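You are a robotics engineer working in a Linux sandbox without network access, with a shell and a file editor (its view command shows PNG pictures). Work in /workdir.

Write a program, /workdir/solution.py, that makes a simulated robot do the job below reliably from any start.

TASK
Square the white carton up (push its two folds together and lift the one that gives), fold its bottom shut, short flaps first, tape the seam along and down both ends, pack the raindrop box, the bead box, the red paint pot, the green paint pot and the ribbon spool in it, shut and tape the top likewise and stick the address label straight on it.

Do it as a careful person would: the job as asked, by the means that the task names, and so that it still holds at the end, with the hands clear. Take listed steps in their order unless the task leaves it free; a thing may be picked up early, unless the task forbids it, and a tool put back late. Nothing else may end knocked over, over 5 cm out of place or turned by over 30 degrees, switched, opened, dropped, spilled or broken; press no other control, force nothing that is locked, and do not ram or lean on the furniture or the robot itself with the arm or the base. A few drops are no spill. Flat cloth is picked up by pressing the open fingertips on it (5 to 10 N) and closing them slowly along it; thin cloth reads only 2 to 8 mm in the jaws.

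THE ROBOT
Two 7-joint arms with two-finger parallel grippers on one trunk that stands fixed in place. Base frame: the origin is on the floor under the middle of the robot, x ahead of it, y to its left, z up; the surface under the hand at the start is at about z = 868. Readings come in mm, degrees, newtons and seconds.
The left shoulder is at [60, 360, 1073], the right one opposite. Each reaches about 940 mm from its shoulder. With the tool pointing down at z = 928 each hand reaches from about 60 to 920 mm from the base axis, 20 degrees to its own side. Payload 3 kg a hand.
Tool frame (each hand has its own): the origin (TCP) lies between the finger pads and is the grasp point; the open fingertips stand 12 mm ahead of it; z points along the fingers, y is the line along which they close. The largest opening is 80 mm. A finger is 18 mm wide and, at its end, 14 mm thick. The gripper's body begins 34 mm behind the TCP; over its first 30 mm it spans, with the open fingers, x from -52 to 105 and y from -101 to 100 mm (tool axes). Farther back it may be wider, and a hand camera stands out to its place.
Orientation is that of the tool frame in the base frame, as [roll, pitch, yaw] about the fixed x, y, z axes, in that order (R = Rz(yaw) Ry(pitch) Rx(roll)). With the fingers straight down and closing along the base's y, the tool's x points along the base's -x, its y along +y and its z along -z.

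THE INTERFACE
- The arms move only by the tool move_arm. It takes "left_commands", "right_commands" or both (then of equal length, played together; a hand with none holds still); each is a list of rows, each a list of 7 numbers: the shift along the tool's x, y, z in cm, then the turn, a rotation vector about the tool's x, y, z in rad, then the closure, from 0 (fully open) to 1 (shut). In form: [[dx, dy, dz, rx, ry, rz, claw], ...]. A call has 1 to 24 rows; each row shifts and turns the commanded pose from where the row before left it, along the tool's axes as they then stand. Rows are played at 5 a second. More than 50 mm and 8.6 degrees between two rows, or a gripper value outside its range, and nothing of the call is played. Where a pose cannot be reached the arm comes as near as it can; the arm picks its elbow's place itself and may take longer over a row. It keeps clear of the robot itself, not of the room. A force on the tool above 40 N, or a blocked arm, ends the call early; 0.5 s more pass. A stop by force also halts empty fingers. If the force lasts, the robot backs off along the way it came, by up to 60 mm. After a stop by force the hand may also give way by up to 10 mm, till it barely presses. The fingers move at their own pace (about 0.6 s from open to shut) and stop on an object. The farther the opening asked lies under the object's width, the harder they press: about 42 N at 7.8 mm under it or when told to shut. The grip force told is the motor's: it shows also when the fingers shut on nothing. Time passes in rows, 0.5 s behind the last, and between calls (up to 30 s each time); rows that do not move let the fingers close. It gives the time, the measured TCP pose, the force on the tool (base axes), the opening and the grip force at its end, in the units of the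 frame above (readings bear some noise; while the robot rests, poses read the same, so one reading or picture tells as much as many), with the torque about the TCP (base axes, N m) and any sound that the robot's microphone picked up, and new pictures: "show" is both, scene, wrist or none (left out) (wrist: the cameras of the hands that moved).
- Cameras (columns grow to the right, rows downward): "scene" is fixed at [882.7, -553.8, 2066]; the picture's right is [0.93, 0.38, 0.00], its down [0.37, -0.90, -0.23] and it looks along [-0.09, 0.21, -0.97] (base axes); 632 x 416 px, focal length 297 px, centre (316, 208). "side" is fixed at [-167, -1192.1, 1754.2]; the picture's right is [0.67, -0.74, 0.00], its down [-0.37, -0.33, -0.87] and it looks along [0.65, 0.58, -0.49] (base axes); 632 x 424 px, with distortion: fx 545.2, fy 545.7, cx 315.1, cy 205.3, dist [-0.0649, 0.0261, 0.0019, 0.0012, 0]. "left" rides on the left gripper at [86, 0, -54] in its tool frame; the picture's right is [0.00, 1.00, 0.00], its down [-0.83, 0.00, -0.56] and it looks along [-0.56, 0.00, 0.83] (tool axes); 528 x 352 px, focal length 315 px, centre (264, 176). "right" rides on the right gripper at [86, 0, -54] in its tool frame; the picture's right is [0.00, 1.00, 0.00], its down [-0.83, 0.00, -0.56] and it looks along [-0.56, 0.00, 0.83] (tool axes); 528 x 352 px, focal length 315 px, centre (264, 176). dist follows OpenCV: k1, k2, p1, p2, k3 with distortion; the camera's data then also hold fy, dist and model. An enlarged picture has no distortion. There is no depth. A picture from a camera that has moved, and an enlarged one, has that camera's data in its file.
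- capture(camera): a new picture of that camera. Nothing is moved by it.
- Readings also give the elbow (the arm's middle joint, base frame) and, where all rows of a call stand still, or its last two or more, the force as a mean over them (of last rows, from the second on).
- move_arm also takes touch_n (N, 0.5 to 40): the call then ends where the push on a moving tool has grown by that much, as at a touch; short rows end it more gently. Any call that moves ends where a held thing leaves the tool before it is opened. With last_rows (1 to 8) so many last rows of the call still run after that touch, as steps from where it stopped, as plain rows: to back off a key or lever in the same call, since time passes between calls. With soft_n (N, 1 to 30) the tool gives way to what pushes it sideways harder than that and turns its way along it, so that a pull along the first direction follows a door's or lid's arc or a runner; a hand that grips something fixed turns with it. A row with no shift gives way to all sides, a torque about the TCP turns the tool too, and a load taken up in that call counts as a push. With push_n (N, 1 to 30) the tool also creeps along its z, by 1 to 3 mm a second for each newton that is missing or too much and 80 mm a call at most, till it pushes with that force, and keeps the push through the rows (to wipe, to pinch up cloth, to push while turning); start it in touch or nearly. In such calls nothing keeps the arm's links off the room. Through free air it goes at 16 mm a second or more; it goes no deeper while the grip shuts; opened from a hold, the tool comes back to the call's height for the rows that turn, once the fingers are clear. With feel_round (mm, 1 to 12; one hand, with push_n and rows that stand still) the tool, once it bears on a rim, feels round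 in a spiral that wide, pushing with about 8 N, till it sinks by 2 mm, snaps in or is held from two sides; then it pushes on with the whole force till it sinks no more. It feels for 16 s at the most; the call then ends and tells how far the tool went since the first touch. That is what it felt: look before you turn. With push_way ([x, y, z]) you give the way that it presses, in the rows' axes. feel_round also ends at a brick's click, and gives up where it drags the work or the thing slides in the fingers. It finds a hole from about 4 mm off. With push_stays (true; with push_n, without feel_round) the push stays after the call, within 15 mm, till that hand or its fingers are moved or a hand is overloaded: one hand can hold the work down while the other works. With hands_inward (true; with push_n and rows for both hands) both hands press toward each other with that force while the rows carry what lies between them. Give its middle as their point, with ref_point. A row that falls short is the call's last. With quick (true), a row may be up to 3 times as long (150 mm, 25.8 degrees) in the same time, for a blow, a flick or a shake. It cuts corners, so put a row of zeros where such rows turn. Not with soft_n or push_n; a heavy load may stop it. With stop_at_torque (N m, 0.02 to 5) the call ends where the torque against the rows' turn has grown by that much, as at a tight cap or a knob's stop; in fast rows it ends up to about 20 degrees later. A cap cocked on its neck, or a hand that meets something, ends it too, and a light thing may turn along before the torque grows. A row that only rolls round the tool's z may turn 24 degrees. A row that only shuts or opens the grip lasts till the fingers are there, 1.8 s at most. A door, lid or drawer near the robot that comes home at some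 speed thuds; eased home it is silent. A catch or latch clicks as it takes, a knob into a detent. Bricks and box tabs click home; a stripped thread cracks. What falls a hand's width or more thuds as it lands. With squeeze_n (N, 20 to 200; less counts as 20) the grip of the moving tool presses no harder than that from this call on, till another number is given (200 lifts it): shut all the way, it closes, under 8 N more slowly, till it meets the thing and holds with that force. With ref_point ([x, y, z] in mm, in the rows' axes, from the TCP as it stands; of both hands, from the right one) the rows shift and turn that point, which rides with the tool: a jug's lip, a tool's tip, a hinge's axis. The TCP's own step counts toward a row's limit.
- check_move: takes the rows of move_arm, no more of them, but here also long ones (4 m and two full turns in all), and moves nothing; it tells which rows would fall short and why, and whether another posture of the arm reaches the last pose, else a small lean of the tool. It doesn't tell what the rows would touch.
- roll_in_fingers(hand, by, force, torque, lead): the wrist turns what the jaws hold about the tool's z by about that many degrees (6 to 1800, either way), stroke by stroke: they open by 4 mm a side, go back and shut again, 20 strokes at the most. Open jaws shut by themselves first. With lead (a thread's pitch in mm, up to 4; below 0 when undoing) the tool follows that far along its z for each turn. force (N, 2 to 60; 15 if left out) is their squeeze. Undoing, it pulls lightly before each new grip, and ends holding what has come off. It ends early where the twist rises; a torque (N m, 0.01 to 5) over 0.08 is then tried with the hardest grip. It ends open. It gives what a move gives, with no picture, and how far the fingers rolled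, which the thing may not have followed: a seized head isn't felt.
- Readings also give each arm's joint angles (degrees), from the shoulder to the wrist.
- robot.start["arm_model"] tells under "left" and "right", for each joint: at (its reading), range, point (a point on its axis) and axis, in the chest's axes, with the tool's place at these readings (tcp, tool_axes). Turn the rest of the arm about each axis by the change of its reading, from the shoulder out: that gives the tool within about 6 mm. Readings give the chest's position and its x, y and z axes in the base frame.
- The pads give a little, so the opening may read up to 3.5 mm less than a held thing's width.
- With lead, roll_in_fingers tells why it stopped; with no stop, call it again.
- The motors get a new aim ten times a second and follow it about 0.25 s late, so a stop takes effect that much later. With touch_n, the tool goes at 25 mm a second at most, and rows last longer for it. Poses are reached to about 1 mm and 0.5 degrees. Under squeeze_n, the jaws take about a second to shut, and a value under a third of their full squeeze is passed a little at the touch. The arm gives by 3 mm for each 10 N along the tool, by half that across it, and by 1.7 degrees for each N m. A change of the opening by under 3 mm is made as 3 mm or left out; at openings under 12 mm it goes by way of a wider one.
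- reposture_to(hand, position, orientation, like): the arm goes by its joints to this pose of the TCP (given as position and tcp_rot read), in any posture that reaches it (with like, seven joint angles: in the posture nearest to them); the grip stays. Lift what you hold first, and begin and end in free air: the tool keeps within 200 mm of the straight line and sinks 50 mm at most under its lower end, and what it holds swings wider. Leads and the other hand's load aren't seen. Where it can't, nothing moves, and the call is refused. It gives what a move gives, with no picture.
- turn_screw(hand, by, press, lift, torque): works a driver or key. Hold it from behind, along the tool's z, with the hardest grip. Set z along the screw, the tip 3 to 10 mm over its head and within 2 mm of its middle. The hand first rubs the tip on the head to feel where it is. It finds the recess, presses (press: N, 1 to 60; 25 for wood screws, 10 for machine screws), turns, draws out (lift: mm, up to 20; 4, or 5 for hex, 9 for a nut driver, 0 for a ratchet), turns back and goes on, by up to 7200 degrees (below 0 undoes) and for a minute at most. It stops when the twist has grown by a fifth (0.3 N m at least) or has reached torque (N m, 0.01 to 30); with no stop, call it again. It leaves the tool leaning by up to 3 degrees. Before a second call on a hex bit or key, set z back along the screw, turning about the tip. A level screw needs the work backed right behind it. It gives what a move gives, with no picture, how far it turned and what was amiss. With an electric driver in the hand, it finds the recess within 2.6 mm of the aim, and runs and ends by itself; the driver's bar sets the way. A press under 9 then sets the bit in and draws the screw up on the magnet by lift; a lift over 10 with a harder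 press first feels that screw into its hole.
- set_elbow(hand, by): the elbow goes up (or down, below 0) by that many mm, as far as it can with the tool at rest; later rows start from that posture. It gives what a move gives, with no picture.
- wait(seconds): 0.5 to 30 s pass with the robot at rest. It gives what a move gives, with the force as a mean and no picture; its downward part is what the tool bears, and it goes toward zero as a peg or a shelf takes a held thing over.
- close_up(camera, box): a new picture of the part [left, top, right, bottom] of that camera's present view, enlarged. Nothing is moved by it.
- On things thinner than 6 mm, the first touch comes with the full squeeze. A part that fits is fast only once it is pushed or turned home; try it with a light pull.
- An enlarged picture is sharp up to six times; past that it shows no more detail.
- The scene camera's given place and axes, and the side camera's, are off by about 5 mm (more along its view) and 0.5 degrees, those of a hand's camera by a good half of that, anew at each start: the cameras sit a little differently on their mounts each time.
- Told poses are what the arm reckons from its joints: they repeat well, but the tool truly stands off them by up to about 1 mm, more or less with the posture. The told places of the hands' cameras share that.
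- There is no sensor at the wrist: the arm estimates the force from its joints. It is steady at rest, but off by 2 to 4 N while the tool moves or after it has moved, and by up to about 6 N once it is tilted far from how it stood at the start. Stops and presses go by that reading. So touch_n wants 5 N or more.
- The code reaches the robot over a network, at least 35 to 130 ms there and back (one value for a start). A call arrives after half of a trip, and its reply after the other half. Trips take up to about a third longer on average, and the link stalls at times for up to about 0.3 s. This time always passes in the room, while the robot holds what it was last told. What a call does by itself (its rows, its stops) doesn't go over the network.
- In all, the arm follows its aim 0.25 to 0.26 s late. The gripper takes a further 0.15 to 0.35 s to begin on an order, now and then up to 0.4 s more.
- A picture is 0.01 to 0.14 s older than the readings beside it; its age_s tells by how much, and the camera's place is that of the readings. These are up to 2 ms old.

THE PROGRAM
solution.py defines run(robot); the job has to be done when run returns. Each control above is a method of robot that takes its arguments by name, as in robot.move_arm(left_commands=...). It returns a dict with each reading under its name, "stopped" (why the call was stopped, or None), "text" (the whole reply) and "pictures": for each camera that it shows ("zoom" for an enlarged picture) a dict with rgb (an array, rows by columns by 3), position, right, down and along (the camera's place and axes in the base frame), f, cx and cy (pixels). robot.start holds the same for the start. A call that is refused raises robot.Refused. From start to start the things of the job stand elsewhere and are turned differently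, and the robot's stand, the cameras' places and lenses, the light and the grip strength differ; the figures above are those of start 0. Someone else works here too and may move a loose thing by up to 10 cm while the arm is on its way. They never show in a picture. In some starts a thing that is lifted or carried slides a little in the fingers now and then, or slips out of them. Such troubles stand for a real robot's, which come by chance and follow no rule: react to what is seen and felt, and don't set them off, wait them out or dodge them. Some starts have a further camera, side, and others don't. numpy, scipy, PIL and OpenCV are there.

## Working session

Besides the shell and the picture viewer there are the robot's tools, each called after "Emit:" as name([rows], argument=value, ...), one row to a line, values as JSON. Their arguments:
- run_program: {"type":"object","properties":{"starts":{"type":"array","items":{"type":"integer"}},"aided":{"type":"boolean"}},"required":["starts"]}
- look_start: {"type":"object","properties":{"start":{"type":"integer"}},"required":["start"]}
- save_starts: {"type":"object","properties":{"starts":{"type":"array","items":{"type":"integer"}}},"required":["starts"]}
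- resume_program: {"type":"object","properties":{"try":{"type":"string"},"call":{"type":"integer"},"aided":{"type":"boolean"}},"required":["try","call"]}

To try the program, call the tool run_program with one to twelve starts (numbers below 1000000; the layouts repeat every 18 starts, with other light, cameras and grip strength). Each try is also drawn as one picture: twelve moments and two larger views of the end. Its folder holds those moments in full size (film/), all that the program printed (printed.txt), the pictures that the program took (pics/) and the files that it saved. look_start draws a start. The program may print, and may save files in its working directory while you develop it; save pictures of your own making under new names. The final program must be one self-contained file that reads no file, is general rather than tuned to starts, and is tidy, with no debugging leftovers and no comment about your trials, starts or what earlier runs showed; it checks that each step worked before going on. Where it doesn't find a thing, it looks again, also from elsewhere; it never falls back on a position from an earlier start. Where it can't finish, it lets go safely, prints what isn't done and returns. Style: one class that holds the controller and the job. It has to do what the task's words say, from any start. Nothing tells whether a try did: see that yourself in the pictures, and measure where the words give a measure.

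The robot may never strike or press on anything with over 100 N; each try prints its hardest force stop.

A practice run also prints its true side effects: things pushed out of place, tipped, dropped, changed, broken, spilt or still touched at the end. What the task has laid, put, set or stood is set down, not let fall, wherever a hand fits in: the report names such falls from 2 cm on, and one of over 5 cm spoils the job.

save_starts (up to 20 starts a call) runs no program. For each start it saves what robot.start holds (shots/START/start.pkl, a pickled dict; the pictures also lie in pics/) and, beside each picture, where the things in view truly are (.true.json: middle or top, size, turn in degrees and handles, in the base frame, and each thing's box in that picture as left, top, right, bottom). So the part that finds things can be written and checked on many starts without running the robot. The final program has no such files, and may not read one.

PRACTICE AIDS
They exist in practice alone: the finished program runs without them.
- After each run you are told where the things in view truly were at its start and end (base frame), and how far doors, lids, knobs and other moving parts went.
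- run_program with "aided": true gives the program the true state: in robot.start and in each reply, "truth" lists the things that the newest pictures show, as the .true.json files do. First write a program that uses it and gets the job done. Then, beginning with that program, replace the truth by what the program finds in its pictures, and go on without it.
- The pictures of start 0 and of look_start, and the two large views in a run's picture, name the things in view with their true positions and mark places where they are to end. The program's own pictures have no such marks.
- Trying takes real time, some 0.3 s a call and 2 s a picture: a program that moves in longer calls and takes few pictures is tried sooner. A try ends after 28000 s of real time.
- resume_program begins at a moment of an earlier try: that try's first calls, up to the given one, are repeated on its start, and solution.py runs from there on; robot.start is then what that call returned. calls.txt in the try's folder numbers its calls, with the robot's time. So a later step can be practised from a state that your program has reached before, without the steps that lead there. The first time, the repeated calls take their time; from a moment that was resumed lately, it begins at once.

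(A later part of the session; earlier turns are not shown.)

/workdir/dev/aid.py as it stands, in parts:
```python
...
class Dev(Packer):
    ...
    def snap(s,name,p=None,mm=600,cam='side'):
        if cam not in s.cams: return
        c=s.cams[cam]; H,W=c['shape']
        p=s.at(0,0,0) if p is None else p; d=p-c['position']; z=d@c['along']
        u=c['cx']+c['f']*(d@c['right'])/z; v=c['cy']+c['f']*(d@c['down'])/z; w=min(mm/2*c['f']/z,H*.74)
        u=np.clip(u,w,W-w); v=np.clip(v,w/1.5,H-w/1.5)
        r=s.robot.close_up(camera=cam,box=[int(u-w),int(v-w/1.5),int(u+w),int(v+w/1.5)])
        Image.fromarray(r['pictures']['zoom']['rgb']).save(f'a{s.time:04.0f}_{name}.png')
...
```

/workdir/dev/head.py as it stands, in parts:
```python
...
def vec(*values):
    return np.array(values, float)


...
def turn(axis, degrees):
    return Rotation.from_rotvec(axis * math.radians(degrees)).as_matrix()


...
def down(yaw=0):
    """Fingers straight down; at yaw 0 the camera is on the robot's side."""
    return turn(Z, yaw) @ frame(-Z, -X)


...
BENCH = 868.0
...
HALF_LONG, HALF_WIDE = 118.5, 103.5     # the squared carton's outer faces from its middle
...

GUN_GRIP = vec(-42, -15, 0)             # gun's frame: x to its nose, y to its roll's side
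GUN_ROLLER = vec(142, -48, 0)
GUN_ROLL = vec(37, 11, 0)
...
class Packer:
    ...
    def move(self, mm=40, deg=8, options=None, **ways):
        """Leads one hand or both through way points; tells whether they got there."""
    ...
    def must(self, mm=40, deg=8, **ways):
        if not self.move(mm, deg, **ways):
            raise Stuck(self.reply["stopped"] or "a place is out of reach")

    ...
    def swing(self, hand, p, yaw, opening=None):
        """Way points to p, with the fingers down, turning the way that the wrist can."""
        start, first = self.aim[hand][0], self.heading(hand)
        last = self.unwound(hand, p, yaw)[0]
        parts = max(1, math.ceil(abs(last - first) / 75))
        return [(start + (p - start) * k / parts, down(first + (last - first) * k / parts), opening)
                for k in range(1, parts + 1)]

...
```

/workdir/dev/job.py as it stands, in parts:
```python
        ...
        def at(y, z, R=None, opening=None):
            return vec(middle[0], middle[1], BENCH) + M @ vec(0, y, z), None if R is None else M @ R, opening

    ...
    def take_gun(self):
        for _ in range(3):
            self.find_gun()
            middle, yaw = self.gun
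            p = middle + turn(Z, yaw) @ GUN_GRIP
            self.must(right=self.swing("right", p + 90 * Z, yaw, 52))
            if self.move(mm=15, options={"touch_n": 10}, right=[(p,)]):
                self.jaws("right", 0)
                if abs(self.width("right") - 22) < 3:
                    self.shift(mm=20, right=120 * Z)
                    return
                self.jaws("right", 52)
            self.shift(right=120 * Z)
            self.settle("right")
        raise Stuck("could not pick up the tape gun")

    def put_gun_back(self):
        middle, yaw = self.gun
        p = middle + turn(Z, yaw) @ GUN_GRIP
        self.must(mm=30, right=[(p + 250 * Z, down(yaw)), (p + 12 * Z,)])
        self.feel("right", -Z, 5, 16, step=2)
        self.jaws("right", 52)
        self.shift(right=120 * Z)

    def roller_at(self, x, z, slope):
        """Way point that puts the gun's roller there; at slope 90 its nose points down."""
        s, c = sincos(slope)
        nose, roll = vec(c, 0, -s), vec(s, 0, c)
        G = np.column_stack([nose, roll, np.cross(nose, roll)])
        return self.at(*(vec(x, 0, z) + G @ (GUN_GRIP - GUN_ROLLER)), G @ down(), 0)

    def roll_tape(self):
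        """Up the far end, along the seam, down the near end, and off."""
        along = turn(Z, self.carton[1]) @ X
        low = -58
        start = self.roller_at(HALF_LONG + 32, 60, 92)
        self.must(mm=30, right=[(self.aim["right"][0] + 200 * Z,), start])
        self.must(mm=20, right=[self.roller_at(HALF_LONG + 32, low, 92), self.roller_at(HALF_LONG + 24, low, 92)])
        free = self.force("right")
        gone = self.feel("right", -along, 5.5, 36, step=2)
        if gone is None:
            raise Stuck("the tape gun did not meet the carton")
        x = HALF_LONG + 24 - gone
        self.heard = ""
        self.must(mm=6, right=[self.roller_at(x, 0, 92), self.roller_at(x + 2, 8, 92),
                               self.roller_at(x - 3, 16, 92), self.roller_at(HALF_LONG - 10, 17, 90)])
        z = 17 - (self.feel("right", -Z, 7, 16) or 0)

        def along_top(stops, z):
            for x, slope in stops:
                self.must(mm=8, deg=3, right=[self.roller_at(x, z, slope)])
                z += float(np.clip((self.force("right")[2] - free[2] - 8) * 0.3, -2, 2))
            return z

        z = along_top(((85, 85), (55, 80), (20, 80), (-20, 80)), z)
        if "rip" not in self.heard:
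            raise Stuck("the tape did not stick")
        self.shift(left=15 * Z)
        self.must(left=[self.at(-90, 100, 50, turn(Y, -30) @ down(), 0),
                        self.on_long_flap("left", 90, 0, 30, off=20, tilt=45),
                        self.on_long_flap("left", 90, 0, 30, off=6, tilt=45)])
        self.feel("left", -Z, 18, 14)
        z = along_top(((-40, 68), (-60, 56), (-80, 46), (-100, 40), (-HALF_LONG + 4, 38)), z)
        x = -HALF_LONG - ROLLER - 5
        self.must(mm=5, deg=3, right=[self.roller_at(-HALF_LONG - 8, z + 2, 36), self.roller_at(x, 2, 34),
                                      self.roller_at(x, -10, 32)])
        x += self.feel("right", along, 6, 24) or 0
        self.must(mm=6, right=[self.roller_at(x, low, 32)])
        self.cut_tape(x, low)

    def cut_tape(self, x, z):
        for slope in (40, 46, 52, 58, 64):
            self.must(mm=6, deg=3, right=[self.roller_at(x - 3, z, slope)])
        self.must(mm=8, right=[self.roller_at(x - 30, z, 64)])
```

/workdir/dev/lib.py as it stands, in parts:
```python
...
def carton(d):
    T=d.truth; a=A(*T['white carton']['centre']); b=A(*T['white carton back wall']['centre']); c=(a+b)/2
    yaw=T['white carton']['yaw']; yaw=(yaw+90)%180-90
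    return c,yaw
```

```bash
cd /workdir/dev; cat aid.py stages.py b.py G
```

```text
import pickle, base64, os, traceback
from PIL import Image
np.set_printoptions(precision=1,suppress=True,linewidth=170)
_log=open('log.txt','w')
def log(*a): print(*a,file=_log,flush=True)
EDGES=[510,425,432,435,385,372,375,488,385,470,437,452,520,490,385,485,430,430]
LABELS=[(858,50),(765,21),(763,29),(816,-88),(754,-50),(730,12),(749,120),(808,100),(708,-50),(871,-29),(753,78),(808,100),(870,48),(808,150),(786,-31),(772,88),(805,-76),(758,150)]
class Tap:
    def __init__(s,robot,owner): s.r=robot; s.o=owner; s.start=robot.start; s.Refused=robot.Refused
    def __getattr__(s,name):
        f=getattr(s.r,name)
        def g(**k):
            r=f(**k); s.o.note(name,r,k); return r
        return g
class Dev(Packer):
    def __init__(s,robot):
        s.truth={}; s.time=robot.start.get('time_s',0); s.n=0
        for t in robot.start.get('truth') or []: s.truth[t['name']]=t
        super().__init__(Tap(robot,s))
    def note(s,name,r,k):
        for t in r.get('truth') or []: s.truth[t['name']]=t
        s.time=r.get('time_s',s.time)
        if name not in('move_arm','reposture_to'): return
        who=[f.name for f in traceback.extract_stack() if f.name not in('g','note','move','must','shift','run','work','<module>','_run_code','_run_module_code','run_path','_run_module_as_main','<lambda>')][-2:]
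        o=f"{r['time_s']:.0f} {'.'.join(who)}"
        for h in HANDS:
            if h+'_commands' in k or k.get('hand')==h:
                q=vec(*r[h+'_joint angles']); m=np.minimum(q-vec(-164,-99,-164,6,-164,-33,-209),vec(164,99,164,174,164,179,119)-q)
                o+=f" {h[0].upper()}{np.round(r[h+'_position']).astype(int)} F{np.round(r[h+'_ft_force']).astype(int)} w{r[h+'_gripper_width']:.0f}"+(f' q{m.argmin()+1}!{m.min():.0f}' if m.min()<8 else '')
                if name=='reposture_to': o+=f' q{q.astype(int)}'
        if r.get('heard'): o+=' heard='+r['heard']
        if r.get('stopped'): o+=' STOP '+str(r['stopped'])[:80]
        for l in r['text'].split('\n'):
            if 'short by' in l: o+=' SHORT '+l[l.find('(row'):][:90]
        log(o+' |'+s.ptxt())
    def ptxt(s):
        o=''
        for n,t in s.truth.items():
            if n=='white carton': o=f" C{np.array(t['centre']).astype(int)} y{t['yaw']:.0f} t{t['tilt']}"+o
            elif 'now' in t and abs(t['now'])>2.5 and n.split()[2:] not in(['back','wall'],['right','wall']): o+=' '+''.join(w[0] for w in n.split()[2:4])+f"{t['now']:.0f}"
        return o
    def snap(s,name,p=None,mm=600,cam='side'):
        if cam not in s.cams: return
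        c=s.cams[cam]; H,W=c['shape']
        p=s.at(0,0,0) if p is None else p; d=p-c['position']; z=d@c['along']
        u=c['cx']+c['f']*(d@c['right'])/z; v=c['cy']+c['f']*(d@c['down'])/z; w=min(mm/2*c['f']/z,H*.74)
        u=np.clip(u,w,W-w); v=np.clip(v,w/1.5,H-w/1.5)
        r=s.robot.close_up(camera=cam,box=[int(u-w),int(v-w/1.5),int(u+w),int(v+w/1.5)])
        Image.fromarray(r['pictures']['zoom']['rgb']).save(f'a{s.time:04.0f}_{name}.png')
    def refresh(s):
        for c in s.cams: s.robot.capture(camera=c)
    def checkpoint(s,name):
        st={k:v for k,v in s.__dict__.items() if k not in('robot','reply')}
        pickle.dump(st,open(f'state_{name}.pkl','wb')); log(f'== {name} t={s.time}')
class Aided(Dev):
    def survey(s):
        s.refresh(); s.place_things(); s.find_flat(); s.find_gun()
        L=s.truth['address label']; s.label=vec(*L['centre']),L['yaw']+90
        k=min(range(18),key=lambda i:norm(vec(*LABELS[i])-s.label[0][:2])+abs(EDGES[i]+150-s.flat[0][0])*.05); s.edge=EDGES[k]
    def place_things(s):
        for n in THINGS: s.things[n]=None; s.look_at_thing(n)
    def look_at_thing(s,n,hand=None,clear=None):
        if hand: s.refresh()
        t=s.truth[n]; s.things[n]=vec(*t['centre'][:2],BENCH),t['yaw']+90
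    def confirm_thing(s,n,hand): return True
    def find_flat(s):
        s.refresh(); t=s.truth['white carton left top flap']; b=s.truth['white carton left wall']; f=s.truth.get('white carton')
        yaw=s.truth['white carton inside']['yaw']+90
        s.flat=vec(*s.truth['white carton inside']['top'][:2],BENCH)+turn(Z,yaw)@X*40,yaw
    def find_gun(s):
        if 'red tape gun' not in s.truth:
            s.must(right=s.swing('right',vec(s.flat[0][0]+80,s.flat[0][1]-440,1150),0)); s.robot.capture(camera='right')
        elif s.carton is not None:
            s.must(right=s.swing('right',vec(*s.gun[0][:2],1150)+80*X,0)); s.robot.capture(camera='right')
        t=s.truth['red tape gun']; s.gun=vec(*t['centre']),t['yaw']
    def find_carton(s,flaps):
        s.refresh(); t=s.truth['white carton inside']; yaw=s.carton[1]+wrap(t['yaw']-s.carton[1],180)
        s.carton=vec(*t['top'][:2],BENCH),yaw; log('carton',s.carton)
    def check_raised(s): pass
def run(robot):
    s=KIND(robot); names=[n for n,_ in STAGES]; first=0
    s.cams={k:{**{a:(np.array(b) if isinstance(b,list) else b) for a,b in p.items() if a!='rgb'},'shape':p['rgb'].shape[:2]} for k,p in robot.start.get('pictures',{}).items() if k in('scene','side')}
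    if STATE:
        s.__dict__.update(pickle.loads(base64.b64decode(STATE))); first=names.index(FROM); s.reply=robot.wait(seconds=.5); s.refresh()
    for name,f in STAGES[first:]:
        s.checkpoint(name)
        try: f(s)
        except Stuck as e:
            log('STUCK',name,e); print('STUCK',name,e); s.snap('stuck',s.aim['right'][0],800); return
        if name==UNTIL: break
    s.checkpoint('end')
def _plan(s): s.park(*HANDS); s.survey(); s.choose_places(); log('edge',s.edge,'station',s.station,'square',s.squaring[0],'pack',s.packing[0],'gun',s.gun)
def _square(s): s.square_up(); s.snap('pinch',s.aim['left'][0]-130*Y,800)
def _shut(s): s.splay_flaps(); s.fold_short_flaps(); s.snap('shorts'); s.fold_long_flaps(); s.snap('longs')
def _hold(s): s.park('right'); s.find_carton(45); s.hold_flaps(); s.take_gun()
def _tape(s): s.roll_tape(); s.snap('cut',s.at(-100,0,0),450); s.snap('cut',None,450,'scene')
STAGES=[('plan',_plan),('clear',lambda s:s.clear_bench()),('slide',lambda s:s.slide_flat()),('square',_square),('stand',lambda s:s.stand_up()),
 ('turn',lambda s:s.carry_by_flaps(*s.station)),('shut',_shut),('hold',_hold),('tape',_tape)]
# usage: b.py KIND UNTIL [run FROM]
import sys,glob,base64,pickle,os,py_compile
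kind,until=sys.argv[1:3]; state=None; frm=None
if len(sys.argv)>3:
    run=sorted(glob.glob('/workdir/runs/*'))[-1] if sys.argv[3]=='-' else glob.glob(f'/workdir/runs/{sys.argv[3]}*')[0]; frm=sys.argv[4]
    raw=open(f'{run}/state_{frm}.pkl','rb').read(); state=base64.b64encode(raw).decode(); t=pickle.loads(raw)['time']
    n=[int(l.split()[0]) for l in open(run+'/calls.txt') if float(l.split()[1])<=t+.01][-1]; print('resume',os.path.basename(run),n)
src=''.join(open(f).read() for f in ('head.py','job.py','job2.py','see.py','aid.py','stages.py') if os.path.exists(f))
open('../solution.py','w').write(src+f'KIND={kind}\nUNTIL={until!r}\nFROM={frm!r}\nSTATE={state!r}\n'); py_compile.compile('../solution.py',doraise=True)
#!/usr/bin/env python3
# condensed log of a run: G [run] [from-stage] [to-stage]; repeated callers are folded to their last line
import sys,glob,re
a=sys.argv[1:]+[None]*3
run=sorted(glob.glob('/workdir/runs/*'))[-1] if a[0] in(None,'-') else glob.glob(f'/workdir/runs/{a[0]}*')[0]
on=a[1] is None; L=[]
for l in open(run+'/log.txt'):
    l=re.sub(r' +',' ',l.rstrip()).replace('[ ','[')
    if l.startswith('== '):
        if l.split()[1]==a[1]: on=True
        if l.split()[1]==a[2]: on=False
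    if on: L.append(l)
prev=None
for i,l in enumerate(L):
    w=l.split(); nxt=L[i+1].split() if i+1<len(L) else []
    if len(w)>1 and len(nxt)>1 and w[1]==nxt[1] and re.search('feel|squeeze|lower_pinched|park',w[1]) and not re.search('STOP|SHORT|heard',l): continue
    if '|' in l:
        h,t=l.split('|',1); l=h+('|'+t if t!=prev else ''); prev=t
    print(l[:200])
```

```bash
cd /workdir/dev; ./G 039 hold | tail -20; ls ../runs | tail -5; cat kin.py | head -60; cat sheet.py; cat st.py
```

```text
== hold t=290.5
295 _hold.park R[400 -400 1231] F[-1 1 0] w0 q[-7 -38 0 131 0 87 -6] | C[605 12 1014] y-168 t90 bb44 lw89 lb89 fb53 rb88
carton (array([626., -88., 868.]), np.float64(12.0))
299 _hold.hold_flaps L[538 -107 1154] F[1 0 0] w80 
302 _hold.hold_flaps L[538 -107 1077] F[0 1 9] w45 | C[605 15 1014] y-169 t90 bb90 lw89 lb90 fb90 rb90
304 take_gun.find_gun R[748 -514 1147] F[-1 0 -1] w0 
306 _hold.take_gun R[629 -537 985] F[0 0 -1] w52 
310 _hold.take_gun R[628 -537 894] F[0 0 0] w52 
312 take_gun.jaws R[628 -537 895] F[-1 0 0] w22 
314 _hold.take_gun R[629 -537 1014] F[0 1 -5] w22 
== tape t=314.1
317 _tape.roll_tape R[676 -410 1236] F[1 0 -5] w22 SHORT (row 12: the arm is stretched; short by 10.0 mm and 2.0 degrees) 
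STUCK tape a place is out of reach
035_start13
036_start13
037_start13
038_start13
039_start13
from lib import *
class Arm:
    def __init__(s,start,h):
        m=start['arm_model'][h]; s.h=h
        s.c=A(*start['chest position']); s.at=np.radians(m['at']); s.lo,s.hi=np.radians(m['range']).T
        s.P=np.array(m['point'])+s.c; s.W=np.array([unit(a) for a in m['axis']]); s.t=A(*m['tcp'])+s.c
        s.R=Rot.from_matrix(np.array(m['tool_axes']).T).as_matrix()
        s.K=np.array([[[0,-w[2],w[1]],[w[2],0,-w[0]],[-w[1],w[0],0]] for w in s.W]); s.K2=s.K@s.K
    def fk(s,q):
        d=q-s.at; E=np.eye(3)+np.sin(d)[:,None,None]*s.K+(1-np.cos(d))[:,None,None]*s.K2
        R=np.eye(3); t=np.zeros(3); P=np.empty((7,3)); W=np.empty((7,3))
        for i in range(7):
            P[i]=R@s.P[i]+t; W[i]=R@s.W[i]
            R=R@E[i]; t=P[i]-R@s.P[i]
        return R@s.t+t,R@s.R,P,W
    def ik(s,p,R,q,it=30,margin=3,centre=0.0):
        q=q.copy(); lo=s.lo+math.radians(margin); hi=s.hi-math.radians(margin)
        for k in range(it):
            t,M,P,W=s.fk(q)
            e=np.r_[(p-t)/300,Rot.from_matrix(R@M.T).as_rotvec()]
            if np.abs(e).max()<5e-4 and (k>2 or not centre): break
            J=np.vstack([np.cross(W,t-P).T/300,W.T])
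            free=np.ones(7)
            for _ in range(3):
                Jf=J*free; G=Jf.T@np.linalg.inv(Jf@Jf.T+2e-4*np.eye(6)); dq=G@e
                if centre and k<3:
                    u=(q-(lo+hi)/2)/(hi-lo)*2; dq=dq+(np.eye(7)-G@Jf)@(-centre*u**5*free)
                bad=((q+dq<lo)&(dq<0)|(q+dq>hi)&(dq>0))&(free>0)&((q<=lo+1e-3)|(q>=hi-1e-3))
                if not bad.any(): break
                free[bad]=0
            q=np.clip(q+dq*min(1,.3/(np.abs(dq).max()+1e-9)),lo,hi)
        t,M,P,W=s.fk(q)
        return q,np.linalg.norm(p-t),math.degrees(Rot.from_matrix(R@M.T).magnitude())
    def margin(s,q): return np.degrees(np.minimum(q-s.lo,s.hi-q))
    def sols(s,p,R,n=40,seed=0):
        rng=np.random.default_rng(seed); out=[]
        for i in range(n):
            q,e,a=s.ik(p,R,s.lo+(s.hi-s.lo)*rng.uniform(.1,.9,7),60)
            if e<1 and a<.5: out.append(q)
        return out
    def follow(s,q,poses,centre=.15):
        p,R=s.fk(q)[:2]; qs=[q]; worst=0
        for p1,R1 in poses:
            rv=Rot.from_matrix(R.T@R1).as_rotvec(); k=max(1,int(max(np.linalg.norm(p1-p)/30,np.linalg.norm(rv)/.12))+1)
            for j in range(1,k+1):
                q,e,a=s.ik(p+(p1-p)*j/k,R@Rot.from_rotvec(rv*j/k).as_matrix(),q,centre=centre); worst=max(worst,e+3*a); qs.append(q)
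            p,R=p1,R1
        return np.array(qs),worst
if __name__=='__main__':
    st=pickle.load(open('../shots/8/start.pkl','rb')); a=Arm(st,'right')
    for q in ([45.9,-21.8,-54.9,111.0,-125.5,-8.0,-56.2],[-14.6,19.2,-19.3,110.1,72.7,119.3,0.4]): print(a.fk(np.radians(q))[0],a.fk(np.radians(q))[2][[2,3]])
    for q4 in (6,20,27,60,150,165,174):
        q=a.at.copy(); q[3]=math.radians(q4); P=a.fk(q)[2]; print(q4,np.linalg.norm(P[4]-P[0]))
    exec(open('gun.py').read())
    G=rot(Z,10); p=A(569,-716,897)+G@GRIP
    qs,w=a.follow(a.at,[(p+A(0,0,100),G@DOWN),(p,G@DOWN),(p+A(0,0,150),G@DOWN),(A(500,-600,1150),G@DOWN),tool_for(A(680,-430,960),gunR(180,45))]); print(np.degrees(qs[-1]),w)
import sys,glob
from PIL import Image, ImageDraw
run=sorted(glob.glob('/workdir/runs/*'))[-1] if sys.argv[1]=='-' else glob.glob(f'/workdir/runs/{sys.argv[1]}*')[0]
cols=int(sys.argv[2]); names=[]
for a in sys.argv[3:]: names+=sorted(glob.glob(f'{run}/{a}.png'))
w,h=(632,421) if cols<=3 else (474,316)
W=Image.new('RGB',(w*cols,h*((len(names)+cols-1)//cols)))
for i,n in enumerate(names):
    im=Image.open(n).convert('RGB'); 
    if im.size[0]>w: im=im.resize((w,int(im.size[1]*w/im.size[0])),Image.LANCZOS)
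    ImageDraw.Draw(im).text((4,4),n.split('/')[-1],fill=(255,255,0)); W.paste(im,(w*(i%cols),h*(i//cols)))
W.save('/workdir/pics/s.png'); print(run,W.size)
import json,glob,time
exec(open('head.py').read()+open('job.py').read())
EDGES=[510,425,432,435,385,372,375,488,385,470,437,452,520,490,385,485,430,430]
ROLL=[-600,-630,-700,-640,-670,-640,-560,-570,-705,-590,-630,-555,-680,-535,-675,-545,-765,-505]
def truth(s):
    T={}
    for f in glob.glob(f'/workdir/shots/{s}/pics/*.true.json'):
        for t in json.load(open(f))['things']: T[t['name']]=t
    return T
if __name__=='__main__':
  for s in range(18):
    T=truth(s); p=Packer.__new__(Packer); p.edge=EDGES[s]; L=T['address label']; p.label=vec(*L['centre']),L['yaw']+90
    p.gun=vec(p.edge+170,ROLL[s]-11,897),10; t=time.time(); p.choose_places(); print(s,p.edge,p.station[0][:2],p.station[1],np.round(p.rooms).astype(int),p.packing[0][:2],p.squaring[0][:2],round(time.time()-t,1))
```

```bash
cd /workdir/dev; ./G 039 shut hold | cut -c1-170; python3 st.py
```

```text
== shut t=212.1
217 _shut.splay_flaps L[651 56 1194] F[-1 0 -2] w44 R[601 -238 1194] F[-1 0 -1] w43 | C[617 12 1014] y-174 t90 bb-15 lw91 fb-15
224 fold_short_flaps.park L[400 400 1230] F[1 0 0] w44 q[-7 -38 0 131 0 87 -7] 
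226 _shut.fold_short_flaps R[547 -190 1205] F[-1 -2 -1] w0 
228 _shut.fold_short_flaps R[507 -107 1175] F[0 -1 -2] w0 
232 fold_short_flaps.feel R[507 -107 1171] F[0 1 1] w0 
236 _shut.fold_short_flaps R[606 -97 1049] F[0 1 4] w0 | C[616 16 1014] y-172 t90 bb-15 lw88 fb-15 rb106
239 _shut.fold_short_flaps R[579 -100 1192] F[0 1 -1] w0 | C[614 16 1014] y-172 t90 bb-15 lw88 fb-15 rb54
242 _shut.fold_short_flaps R[747 -83 1174] F[-1 1 0] w0 
246 fold_short_flaps.feel R[747 -83 1171] F[-1 2 4] w0 | C[615 16 1014] y-172 t90 bb-15 lw88 fb-15 rb54
251 _shut.fold_short_flaps R[649 -93 1048] F[1 1 5] w0 | C[613 17 1014] y-172 t90 bb-15 lw88 lb107 fb-15 rb80
254 _shut.fold_short_flaps R[676 -90 1192] F[-1 1 -2] w0 | C[614 17 1014] y-172 t90 bb-15 lw88 lb54 fb-15 rb54
256 _shut.fold_short_flaps R[627 -95 1152] F[-1 1 0] w80 
258 _shut.fold_short_flaps R[627 -95 1072] F[1 2 2] w56 | C[613 18 1014] y-172 t90 bb-15 lw88 lb90 fb-15 rb90
263 _shut.fold_long_flaps L[551 55 1126] F[-1 2 -2] w0 
264 fold_long_flaps.press L[554 22 1135] F[0 5 -4] w0 | C[612 17 1017] y-172 t91 bb-15 lw88 lb91 rb91
265 fold_long_flaps.press L[556 4 1135] F[-2 4 -4] w0 | C[612 16 1017] y-172 t91 bb-15 lw88 lb91 fb14 rb91
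267 fold_long_flaps.press L[558 -16 1133] F[-3 5 0] w0 | C[611 9 1014] y-170 t90 bb-15 lw88 lb90 fb24 rb90
268 fold_long_flaps.press L[561 -33 1126] F[0 5 2] w0 | C[610 8 1014] y-170 t90 bb-15 lw88 lb90 fb38 bt3 rb90
269 fold_long_flaps.press L[563 -47 1114] F[1 2 3] w0 | C[610 8 1014] y-170 t90 bb-15 lw88 lb90 fb52 rb90
272 _shut.fold_long_flaps R[632 -141 1220] F[0 2 -2] w0 | C[610 8 1014] y-170 t90 bb-15 lw88 lb89 fb52 rb87
273 fold_long_flaps.press L[564 -56 1098] F[1 1 5] w0 | C[609 9 1015] y-170 t90 bb-15 lw88 lb89 fb71 rb88
275 fold_long_flaps.press L[564 -59 1079] F[1 1 4] w0 | C[609 9 1015] y-170 t90 bb-15 lw88 lb90 fb90 rb90
280 _shut.fold_long_flaps R[662 -240 1126] F[1 1 -1] w0 | C[609 9 1014] y-170 t90 bb-15 lw88 lb90 fb90 rb90
281 fold_long_flaps.press R[659 -207 1123] F[0 -1 0] w0 | C[609 10 1014] y-170 t90 lw88 lb90 fb90 rb90
282 fold_long_flaps.press R[657 -186 1123] F[2 -4 -2] w0 | C[608 11 1015] y-169 t90 bb15 lw88 lb90 fb90 rb90
284 fold_long_flaps.press R[655 -166 1119] F[0 -4 3] w0 | C[607 12 1014] y-168 t90 bb33 lw88 lb90 fb90 rb90
285 fold_long_flaps.press R[652 -148 1106] F[-3 -3 3] w0 | C[607 12 1014] y-168 t90 bb53 lw88 lb90 fb90 rb90
286 fold_long_flaps.press R[651 -141 1094] F[-5 -2 4] w0 | C[607 12 1014] y-168 t90 bb70 lw88 lb90 fb90 rb90
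287 fold_long_flaps.press R[651 -138 1078] F[-5 -3 9] w0 | C[607 12 1014] y-168 t90 bb90 lw88 lb90 fb90 rb90
290 _shut.fold_long_flaps L[553 33 1178] F[-1 1 -1] w0 R[660 -217 1178] F[0 1 -1] w0 | C[605 12 1014] y-168 t90 bb44 lw89 lb89 fb53 rb88
0 510 [ 638. -120.] 3 [ 14  27  54  57 104   5   5   5   5] [638. -55.] [ 610.         -136.74213214] 0.6
1 425 [ 585. -200.] 15 [29 21 63 43 33 21 19 22 40] [ 553. -145.] [ 525.         -166.74213214] 0.6
2 432 [ 584. -200.] 15 [ 21  50  53 112 103  22  20  21  40] [ 560. -140.] [ 532.         -236.74213214] 0.6
3 435 [ 571. -240.] 12 [ 9 65  1 10  8  2 40  7 42] [ 563. -135.] [ 535.         -176.74213214] 0.6
4 385 [ 553. -240.] 18 [33 35 24 47 29 22 41 27 53] [ 513. -180.] [ 485.         -206.74213214] 0.6
5 372 [ 548. -210.] 21 [38 29 44 50 25 48 39 27 52] [ 500. -190.] [ 472.         -176.74213214] 0.6
6 375 [ 551. -130.] 24 [36 86 40 59 21 95 23 22 42] [ 503. -130.] [475.         -96.74213214] 0.6
7 488 [ 616. -160.] 9 [  5  58 123  11  23  12   7  10  22] [616. -85.] [ 588.         -106.74213214] 0.6
8 385 [ 545. -270.] 27 [17 25 27 75 23 18 25 90 77] [ 513. -180.] [ 485.         -241.74213214] 0.6
9 470 [ 606. -190.] 12 [ 9 85 13 10  8  8  8 22 33] [ 598. -105.] [ 570.         -126.74213214] 0.6
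10 437 [ 589. -200.] 15 [ 21  57 108  45  33  18  15  26  40] [ 565. -135.] [ 537.         -166.74213214] 0.6
11 452 [ 604. -150.] 12 [ 25  43 103  12  13  31   9  12  26] [ 580. -120.] [552.         -91.74213214] 0.6
12 520 [ 640. -120.] 3 [  6  46  42 137 184   4   3   7   5] [648. -45.] [ 620.         -216.74213214] 0.6
13 490 [ 626. -110.] 6 [ 17  64 133  13  43  24   5   5   8] [618. -80.] [590.         -71.74213214] 0.6
14 385 [ 553. -240.] 21 [30 69 49 58 30 26 33 45 59] [ 513. -180.] [ 485.         -211.74213214] 0.6
15 485 [ 613. -140.] 9 [ 5 37 78  6 18 24 10  5 19] [613. -85.] [585.         -81.74213214] 0.6
16 430 [ 566. -250.] 15 [  5  69  11 131 118   4  35  25  49] [ 558. -140.] [ 530.         -301.74213214] 0.6
17 430 [ 590. -100.] 15 [29 38 93 19  8 70  9  8 22] [ 558. -100.] [530.         -41.74213214] 0.6
```

```bash
cd /workdir/dev; cat gunmeas.py gun.py | head -70; ls ../runs/039_start13 ../runs/039_start13/pics | head -60; grep -l gun ../shots/*/pics/*.true.json | head
```

```text
from lib import *
from PIL import Image
g=A(569,-716,897); Rg=rot(Z,10)
L=lambda i: pickle.load(open(f'../runs/014_start8/a{i}.pkl','rb'))
def loc(p): return Rg.T@(p-g)
a0,a1,a2,a3=[L(i) for i in range(4)]
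print('blade tip top',loc(tri((a1,937-632,203),(a2,257,670-421))))
print('blade root top',loc(tri((a1,886-632,166),(a2,207,698-421))))
print('blade tip bottom',loc(tri((a1,937-632,127),(a2,256,507-421))))
print('roller',loc(tri((a1,808-632,262),(a2,290,757-421))))
print('plate corner',loc(tri((a0,290,119),(a3,1008-632,506-421))))
for z in (922,924):
  print(z,'roller',[loc(onz(a1,u-632,v,z)) for u,v in((748,262),(869,262),(810,319),(808,206))])
print('roll',[loc(onz(a0,u,v,921)) for u,v in((219,232),(362,232),(291,296),(291,166))])
print('hub',[loc(onz(a0,u,v,922)) for u,v in((242,232),(339,232),(291,276),(291,188))])
z=json.load(open('../runs/002_start0/pics/002_zoom.json')); z={k:np.array(v) for k,v in z.items()}
g=A(719,-616,897)
o=loc(onz(z,362,184,922)); print('scene roll',o,'roller',loc(onz(z,501,316,922)))
print('handle',[loc(onz(z,u,v,912)) for u,v in((73,148),(66,178),(267,187),(260,220))])
print('plate',[loc(onz(z,u,v,870)) for u,v in((267,140),(246,223),(478,306),(470,245))])
g=A(569,-716,897)
print('handle a3',[loc(onz(a3,u-632,v-421,912)) for u,v in((705,553),(697,590),(1012,618),(995,654))])
print('handle a0',[loc(onz(a0,u,v,912)) for u,v in((226,160),(254,158),(193,0),(228,0))])
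GRIP=A(-42,-15,0); ROLLER=A(142,-48,0)
def gunR(psi,inc):
    # pulled toward azimuth psi; inc = inclination of gun axis (90 = nose straight down)
    f=rot(Z,psi+180)@X; a=math.radians(inc)
    u=f*math.cos(a)-Z*math.sin(a); v=f*math.sin(a)+Z*math.cos(a)
    return np.column_stack([u,v,np.cross(u,v)])
def tool_for(roller,G): return roller+G@(GRIP-ROLLER), G@DOWN
def take_gun(d,g,yaw):
    G=rot(Z,yaw); p=g+G@GRIP
    d.go('right',p+A(0,0,100),G@DOWN,.4); d.go('right',p,mm=20); d.grip('right',1); d.say('grip',['right'],0); log(d.r['right_grip_force'])
    d.by('right',[0,0,150],mm=20); d.say('lifted',['right'],0)
../runs/039_start13:
a0258_shorts.png
a0290_longs.png
a0317_stuck.png
calls.txt
film
film.png
log.txt
pics
printed.txt
solution.py
state_hold.pkl
state_shut.pkl
state_tape.pkl
state_turn.pkl

../runs/039_start13/pics:
156_scene.json
156_scene.png
157_side.json
157_side.png
158_scene.json
158_scene.png
159_side.json
159_side.png
198_zoom.json
198_zoom.png
218_zoom.json
218_zoom.png
221_scene.json
221_scene.png
222_side.json
222_side.png
226_right.json
226_right.png
233_zoom.json
233_zoom.png
```

```bash
cd /workdir/dev; python3 sheet.py 014 2 'a0' 'a1' 'a2' 'a3'; ls ../runs/014_start8 | head -30
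```

```text
/workdir/runs/014_start8 (1264, 842)
a0.pkl
a0.png
a1.pkl
a1.png
a2.pkl
a2.png
a3.pkl
a3.png
calls.txt
film
film.png
log.txt
pics
printed.txt
solution.py
```

View /workdir/pics/s.png

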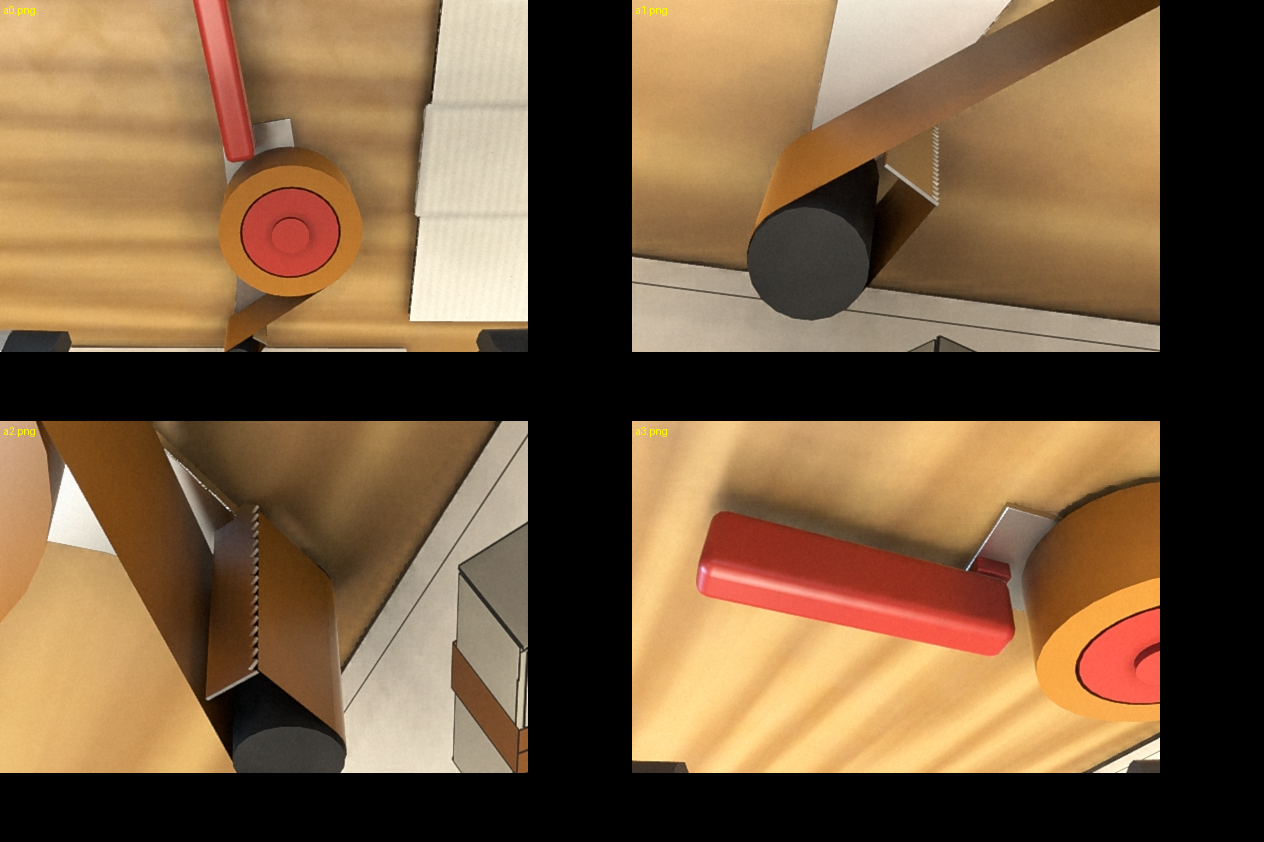

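```bash
cd /workdir/dev; python3 - <<'E'
s=open('head.py').read()
s=s.replace("""GUN_GRIP = vec(-42, -15, 0)             # gun's frame: x to its nose, y to its roll's side
""","""GUN_GRIP = vec(-42, -15, 3)             # gun's frame: x to its nose, y to its roll's side
GUN_HAND = turn(Y, 15) @ down()         # leaning to the nose keeps both carton ends in reach
""")
open('head.py','w').write(s)
s=open('job.py').read()
s=s.replace("""            self.must(right=self.swing("right", p + 90 * Z, yaw, 52))
            if self.move(mm=15, options={"touch_n": 10}, right=[(p,)]):""","""            self.must(right=self.swing("right", p + 110 * Z, yaw, 52) + [(p + 45 * Z, turn(Z, yaw) @ GUN_HAND)])
            if self.move(mm=15, options={"touch_n": 10}, right=[(p,)]):""")
s=s.replace("""right=[(p + 250 * Z, down(yaw)), (p + 12 * Z,)])""","""right=[(p + 200 * Z, turn(Z, yaw) @ GUN_HAND), (p + 12 * Z,)])""")
s=s.replace("""    def roller_at(self, x, z, slope):""","""    def roller_at(self, x, z, slope, y=0):""")
s=s.replace("""self.at(*(vec(x, 0, z) + G @ (GUN_GRIP - GUN_ROLLER)), G @ down(), 0)""","""self.at(*(vec(x, y, z) + G @ (GUN_GRIP - GUN_ROLLER)), G @ GUN_HAND, 0)""")
s=s.replace("""        start = self.roller_at(HALF_LONG + 32, 60, 92)
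        self.must(mm=30, right=[(self.aim["right"][0] + 200 * Z,), start])
        self.must(mm=20, right=[self.roller_at(HALF_LONG + 32, low, 92), self.roller_at(HALF_LONG + 24, low, 92)])
""","""        self.must(mm=30, right=[self.roller_at(90, 10, 70, y=-200), self.roller_at(HALF_LONG + 28, -10, 84, y=-150),
                                self.roller_at(HALF_LONG + 28, -30, 84)])
        self.must(mm=20, right=[self.roller_at(HALF_LONG + 24, low, 84)] * 2)
""")
s=s.replace("""[self.roller_at(x, 0, 92), self.roller_at(x + 2, 8, 92),
                               self.roller_at(x - 3, 16, 92), self.roller_at(HALF_LONG - 10, 17, 90)])""","""[self.roller_at(x, 0, 82), self.roller_at(x + 2, 8, 81),
                               self.roller_at(x - 3, 16, 80), self.roller_at(HALF_LONG - 10, 17, 80)])""")
s=s.replace("(((85, 85), (55, 80),","(((85, 80), (55, 80),")
s=s.replace("""        self.cut_tape(x, low)
""","""        self.snap('near', self.at(-110, 0, -20), 300)
        self.cut_tape(x, low)
""")
s=s.replace("""right=[self.roller_at(x - 3, z, slope)])
""","""right=[self.roller_at(x - 3, z, slope)])
            self.snap(f's{slope}', self.at(-110, 0, -20), 300)
""")
open('job.py','w').write(s)
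E
python3 b.py Aided tape 039 hold
```

```text
resume 039_start13 182
```

Emit:
resume_program(try="039_start13", call=182, aided=true)

```text
start 13: the program ran to its end; ended at 316 s after 17 calls; force stops 0; side effects: order carton back bottom is still touched; order carton front bottom is still touched; order gun is still touched; picture: runs/040_start13/film.png
truly, at the start (base frame, mm): white carton middle [660.0, -80.0, 870.0], turned -90.0 degrees; raindrop box middle [681.0, 88.0, 884.0], turned 57.0 degrees; white carton inside top [620.0, -80.0, 971.0], turned -90.0 degrees; bead box middle [653.0, 230.0, 885.0], turned -104.0 degrees; red paint pot middle [560.0, 86.0, 890.0], turned 61.0 degrees; green paint pot middle [641.0, 294.0, 890.0], turned 172.0 degrees; ribbon spool middle [526.0, 324.0, 881.0], turned 68.0 degrees; address label middle [808.0, 150.0, 943.0], turned -90.0 degrees; white carton back wall middle [660.0, -280.0, 881.0], turned to 178.0 degrees (shut 90.0, open 0.0); white carton back bottom flap middle [564.0, -280.0, 881.0], turned to 0.0 degrees (shut 90.0, open 0.0); white carton left wall middle [660.0, -65.0, 877.0], turned to 2.0 degrees (shut 90.0, open 0.0); white carton right wall middle [660.0, -295.0, 873.0], turned to 2.0 degrees (shut 90.0, open 0.0); white carton left bottom flap middle [568.0, -65.0, 877.0], turned to 0.0 degrees (shut 90.0, open 0.0); white carton front bottom flap middle [564.0, -80.0, 870.0], turned to 0.0 degrees (shut 90.0, open 0.0); white carton back top flap middle [756.0, -280.0, 881.0], turned to 0.0 degrees (shut 90.0, open 0.0); white carton left top flap middle [752.0, -65.0, 877.0], turned to 0.0 degrees (shut 90.0, open 0.0)
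truly, at the end (base frame, mm): white carton middle [605.0, 14.0, 1014.0], turned -169.0 degrees; raindrop box middle [545.0, 203.0, 884.0], turned 0.0 degrees; white carton inside top [624.0, -86.0, 1054.0], turned -169.0 degrees; bead box middle [653.0, 230.0, 885.0], turned -104.0 degrees; red paint pot middle [754.0, 285.0, 890.0], turned -31.0 degrees; green paint pot middle [641.0, 294.0, 890.0], turned 172.0 degrees; ribbon spool middle [526.0, 324.0, 881.0], turned 68.0 degrees; address label middle [808.0, 150.0, 943.0], turned -90.0 degrees; white carton right bottom flap middle [558.0, -99.0, 1056.0], turned to 90.0 degrees (shut 90.0, open 0.0); white carton right wall middle [509.0, -108.0, 1014.0], turned to 89.5 degrees (shut 90.0, open 0.0); red tape gun middle [701.0, -408.0, 1089.0], turned 8.0 degrees; white carton back bottom flap middle [632.0, -136.0, 1060.0], turned to 90.2 degrees (shut 90.0, open 0.0); white carton front bottom flap middle [614.0, -36.0, 1060.0], turned to 90.2 degrees (shut 90.0, open 0.0); white carton back wall middle [642.0, -186.0, 1014.0], turned to 90.5 degrees (shut 90.0, open 0.0); white carton left bottom flap middle [688.0, -73.0, 1056.0], turned to 90.0 degrees (shut 90.0, open 0.0); white carton right top flap middle [508.0, -108.0, 922.0], turned to -0.0 degrees (shut 90.0, open 0.0)
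truly, parts that move: white carton back wall turns from 90 (shut) to 0 (open) degrees: 178 at the start, 75.2 to 178 on the way, 90.5 at the end; white carton back bottom flap turns from 90 (shut) to 0 (open) degrees: 0 at the start, -24.2 to 90.2 on the way, 90.2 at the end; white carton left wall turns from 90 (shut) to 0 (open) degrees: 2 at the start, 2 to 104.8 on the way, 88.8 at the end; white carton right wall turns from 90 (shut) to 0 (open) degrees: 2 at the start, 2 to 104.8 on the way, 89.5 at the end; white carton left bottom flap turns from 90 (shut) to 0 (open) degrees: 0 at the start, 0 to 106.8 on the way, 90 at the end; white carton front bottom flap turns from 90 (shut) to 0 (open) degrees: 0 at the start, -23.9 to 90.2 on the way, 90.2 at the end; white carton back top flap turns from 90 (shut) to 0 (open) degrees: 0 at the start, -0.7 to 2.6 on the way, 0.9 at the end; white carton left top flap turns from 90 (shut) to 0 (open) degrees: 0 at the start, 0 to 0 on the way, 0 at the end
STUCK tape a place is out of reach
```

```bash
cd /workdir/dev; ./G - hold | cut -c1-220; python3 sheet.py - 2 'a*'
```

```text
== hold t=290.5
296 _hold.park R[400 -400 1230] F[-1 0 0] w0 q[-7 -38 0 131 0 87 -7] | C[605 12 1014] y-168 t90 bb44 lw89 lb89 fb53 rb88
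carton (array([626., -88., 868.]), np.float64(12.0))
300 _hold.hold_flaps L[538 -106 1154] F[1 0 0] w80 
303 _hold.hold_flaps L[538 -107 1077] F[2 0 10] w45 | C[605 15 1015] y-169 t90 bb90 lw89 lb90 fb90 rb90
305 take_gun.find_gun R[749 -515 1149] F[2 1 0] w0 | C[605 15 1014] y-169 t90 bb90 lw89 lb90 fb90 rb90
307 _hold.take_gun R[629 -538 946] F[0 -1 1] w52 
310 _hold.take_gun R[629 -538 899] F[-2 0 0] w52 | C[605 14 1014] y-169 t90 bb90 lw89 lb90 fb90 rb90
312 take_gun.jaws R[629 -539 900] F[0 1 0] w22 
314 _hold.take_gun R[629 -537 1019] F[-1 -1 -3] w22 
== tape t=313.5
316 _tape.roll_tape R[668 -429 1114] F[-1 2 -5] w22 SHORT (row 6: the arm is stretched; short by 7.0 mm and 2.0 degrees) 
STUCK tape a place is out of reach
/workdir/runs/040_start13 (1264, 421)
```

View /workdir/pics/s.png

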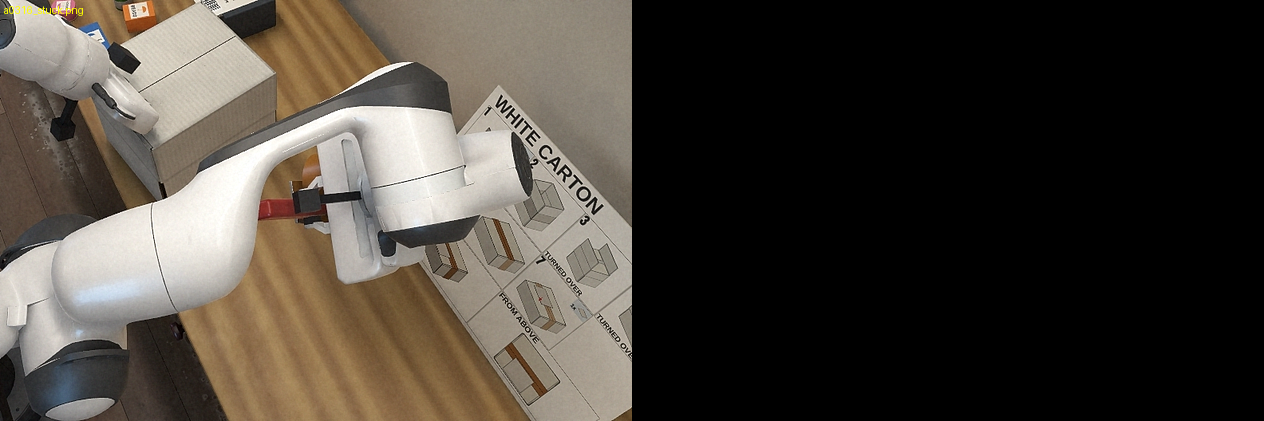

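```bash
cd /workdir/dev; python3 - <<'E'
s=open('job.py').read()
s=s.replace("""        self.must(mm=30, right=[self.roller_at(90, 10, 70, y=-200), self.roller_at(HALF_LONG + 28, -10, 84, y=-150),
""","""        self.must(mm=30, right=[(self.gun_lobby(),), self.roller_at(40, 0, 45, y=-260),
                                self.roller_at(HALF_LONG + 28, -10, 84, y=-150),
""")
s=s.replace("""    def put_gun_back(self):
        middle, yaw = self.gun
        p = middle + turn(Z, yaw) @ GUN_GRIP
        self.must(mm=30, right=[(p + 200 * Z, turn(Z, yaw) @ GUN_HAND), (p + 12 * Z,)])
""","""    def gun_lobby(self):
        \"\"\"Free air between the gun's place and the carton, near enough to turn the gun in.\"\"\"
        return vec(470, min(self.gun[0][1], self.carton[0][1] - 300), BENCH + 200)

    def put_gun_back(self):
        middle, yaw = self.gun
        p = middle + turn(Z, yaw) @ GUN_GRIP
        self.must(mm=30, right=[self.roller_at(-170, -20, 45, y=-260), (self.gun_lobby(), turn(Z, yaw) @ GUN_HAND),
                                (p + 110 * Z,), (p + 12 * Z,)])
""")
open('job.py','w').write(s)
s=open('stages.py').read()
s=s.replace("('tape',_tape)]","('tape',_tape),('back',lambda s:s.put_gun_back())]")
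open('stages.py','w').write(s)
E
python3 b.py Aided tape 040 tape
```

```text
resume 040_start13 197
```

Emit:
resume_program(try="040_start13", call=197, aided=true)

```text
start 13: the program ran to its end; ended at 322 s after 6 calls; force stops 0; side effects: order carton back bottom is still touched; order carton front bottom is still touched; order gun is still touched; picture: runs/041_start13/film.png
truly, at the start (base frame, mm): white carton middle [660.0, -80.0, 870.0], turned -90.0 degrees; raindrop box middle [681.0, 88.0, 884.0], turned 57.0 degrees; white carton inside top [620.0, -80.0, 971.0], turned -90.0 degrees; bead box middle [653.0, 230.0, 885.0], turned -104.0 degrees; red paint pot middle [560.0, 86.0, 890.0], turned 61.0 degrees; green paint pot middle [641.0, 294.0, 890.0], turned 172.0 degrees; ribbon spool middle [526.0, 324.0, 881.0], turned 68.0 degrees; address label middle [808.0, 150.0, 943.0], turned -90.0 degrees; white carton back wall middle [660.0, -280.0, 881.0], turned to 178.0 degrees (shut 90.0, open 0.0); white carton back bottom flap middle [564.0, -280.0, 881.0], turned to 0.0 degrees (shut 90.0, open 0.0); white carton left wall middle [660.0, -65.0, 877.0], turned to 2.0 degrees (shut 90.0, open 0.0); white carton right wall middle [660.0, -295.0, 873.0], turned to 2.0 degrees (shut 90.0, open 0.0); white carton left bottom flap middle [568.0, -65.0, 877.0], turned to 0.0 degrees (shut 90.0, open 0.0); white carton front bottom flap middle [564.0, -80.0, 870.0], turned to 0.0 degrees (shut 90.0, open 0.0); white carton back top flap middle [756.0, -280.0, 881.0], turned to 0.0 degrees (shut 90.0, open 0.0); white carton left top flap middle [752.0, -65.0, 877.0], turned to 0.0 degrees (shut 90.0, open 0.0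)
truly, at the end (base frame, mm): white carton middle [605.0, 14.0, 1014.0], turned -169.0 degrees; raindrop box middle [545.0, 203.0, 884.0], turned 0.0 degrees; white carton inside top [624.0, -86.0, 1054.0], turned -169.0 degrees; bead box middle [653.0, 230.0, 885.0], turned -104.0 degrees; red paint pot middle [754.0, 285.0, 890.0], turned -31.0 degrees; green paint pot middle [641.0, 294.0, 890.0], turned 172.0 degrees; ribbon spool middle [526.0, 324.0, 881.0], turned 68.0 degrees; address label middle [808.0, 150.0, 943.0], turned -90.0 degrees; white carton right bottom flap middle [558.0, -99.0, 1056.0], turned to 90.0 degrees (shut 90.0, open 0.0); white carton right wall middle [509.0, -108.0, 1014.0], turned to 89.4 degrees (shut 90.0, open 0.0); red tape gun middle [825.0, -189.0, 1194.0], turned 78.0 degrees; white carton back bottom flap middle [632.0, -136.0, 1060.0], turned to 90.2 degrees (shut 90.0, open 0.0); white carton front bottom flap middle [614.0, -36.0, 1060.0], turned to 90.2 degrees (shut 90.0, open 0.0); white carton back wall middle [642.0, -186.0, 1014.0], turned to 90.6 degrees (shut 90.0, open 0.0); white carton left bottom flap middle [688.0, -73.0, 1056.0], turned to 90.0 degrees (shut 90.0, open 0.0); white carton right top flap middle [508.0, -108.0, 922.0], turned to -0.0 degrees (shut 90.0, open 0.0)
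truly, parts that move: white carton back wall turns from 90 (shut) to 0 (open) degrees: 178 at the start, 90.5 to 178 on the way, 90.6 at the end; white carton back bottom flap turns from 90 (shut) to 0 (open) degrees: 0 at the start, 0 to 90.2 on the way, 90.2 at the end; white carton left wall turns from 90 (shut) to 0 (open) degrees: 2 at the start, 2 to 88.8 on the way, 88.8 at the end; white carton right wall turns from 90 (shut) to 0 (open) degrees: 2 at the start, 2 to 89.5 on the way, 89.4 at the end; white carton left bottom flap turns from 90 (shut) to 0 (open) degrees: 0 at the start, 0 to 90 on the way, 90 at the end; white carton front bottom flap turns from 90 (shut) to 0 (open) degrees: 0 at the start, 0 to 90.2 on the way, 90.2 at the end; white carton back top flap turns from 90 (shut) to 0 (open) degrees: 0 at the start, 0 to 1.3 on the way, 0.9 at the end; white carton left top flap turns from 90 (shut) to 0 (open) degrees: 0 at the start, 0 to 0 on the way, 0 at the end
STUCK tape a place is out of reach
```

```bash
cd /workdir/dev; ./G - tape | cut -c1-220; python3 sheet.py - 2 'a*'; python3 - <<'E'
exec(open('head.py').read())
p=vec(816,-195,1232)
E
```

```text
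== tape t=313.5
320 _tape.roll_tape R[724 -271 1225] F[-1 1 -6] w22 | C[605 15 1014] y-169 t90 bb90 lw89 lb90 fb90 rb90
322 _tape.roll_tape R[806 -207 1234] F[1 2 -5] w22 SHORT (row 4: the arm is stretched; short by 9.0 mm and 1.0 degrees) | C[605 14 1014] y-169 t90 bb90 lw89 lb90 fb90 rb90
STUCK tape a place is out of reach
/workdir/runs/041_start13 (1264, 421)
```

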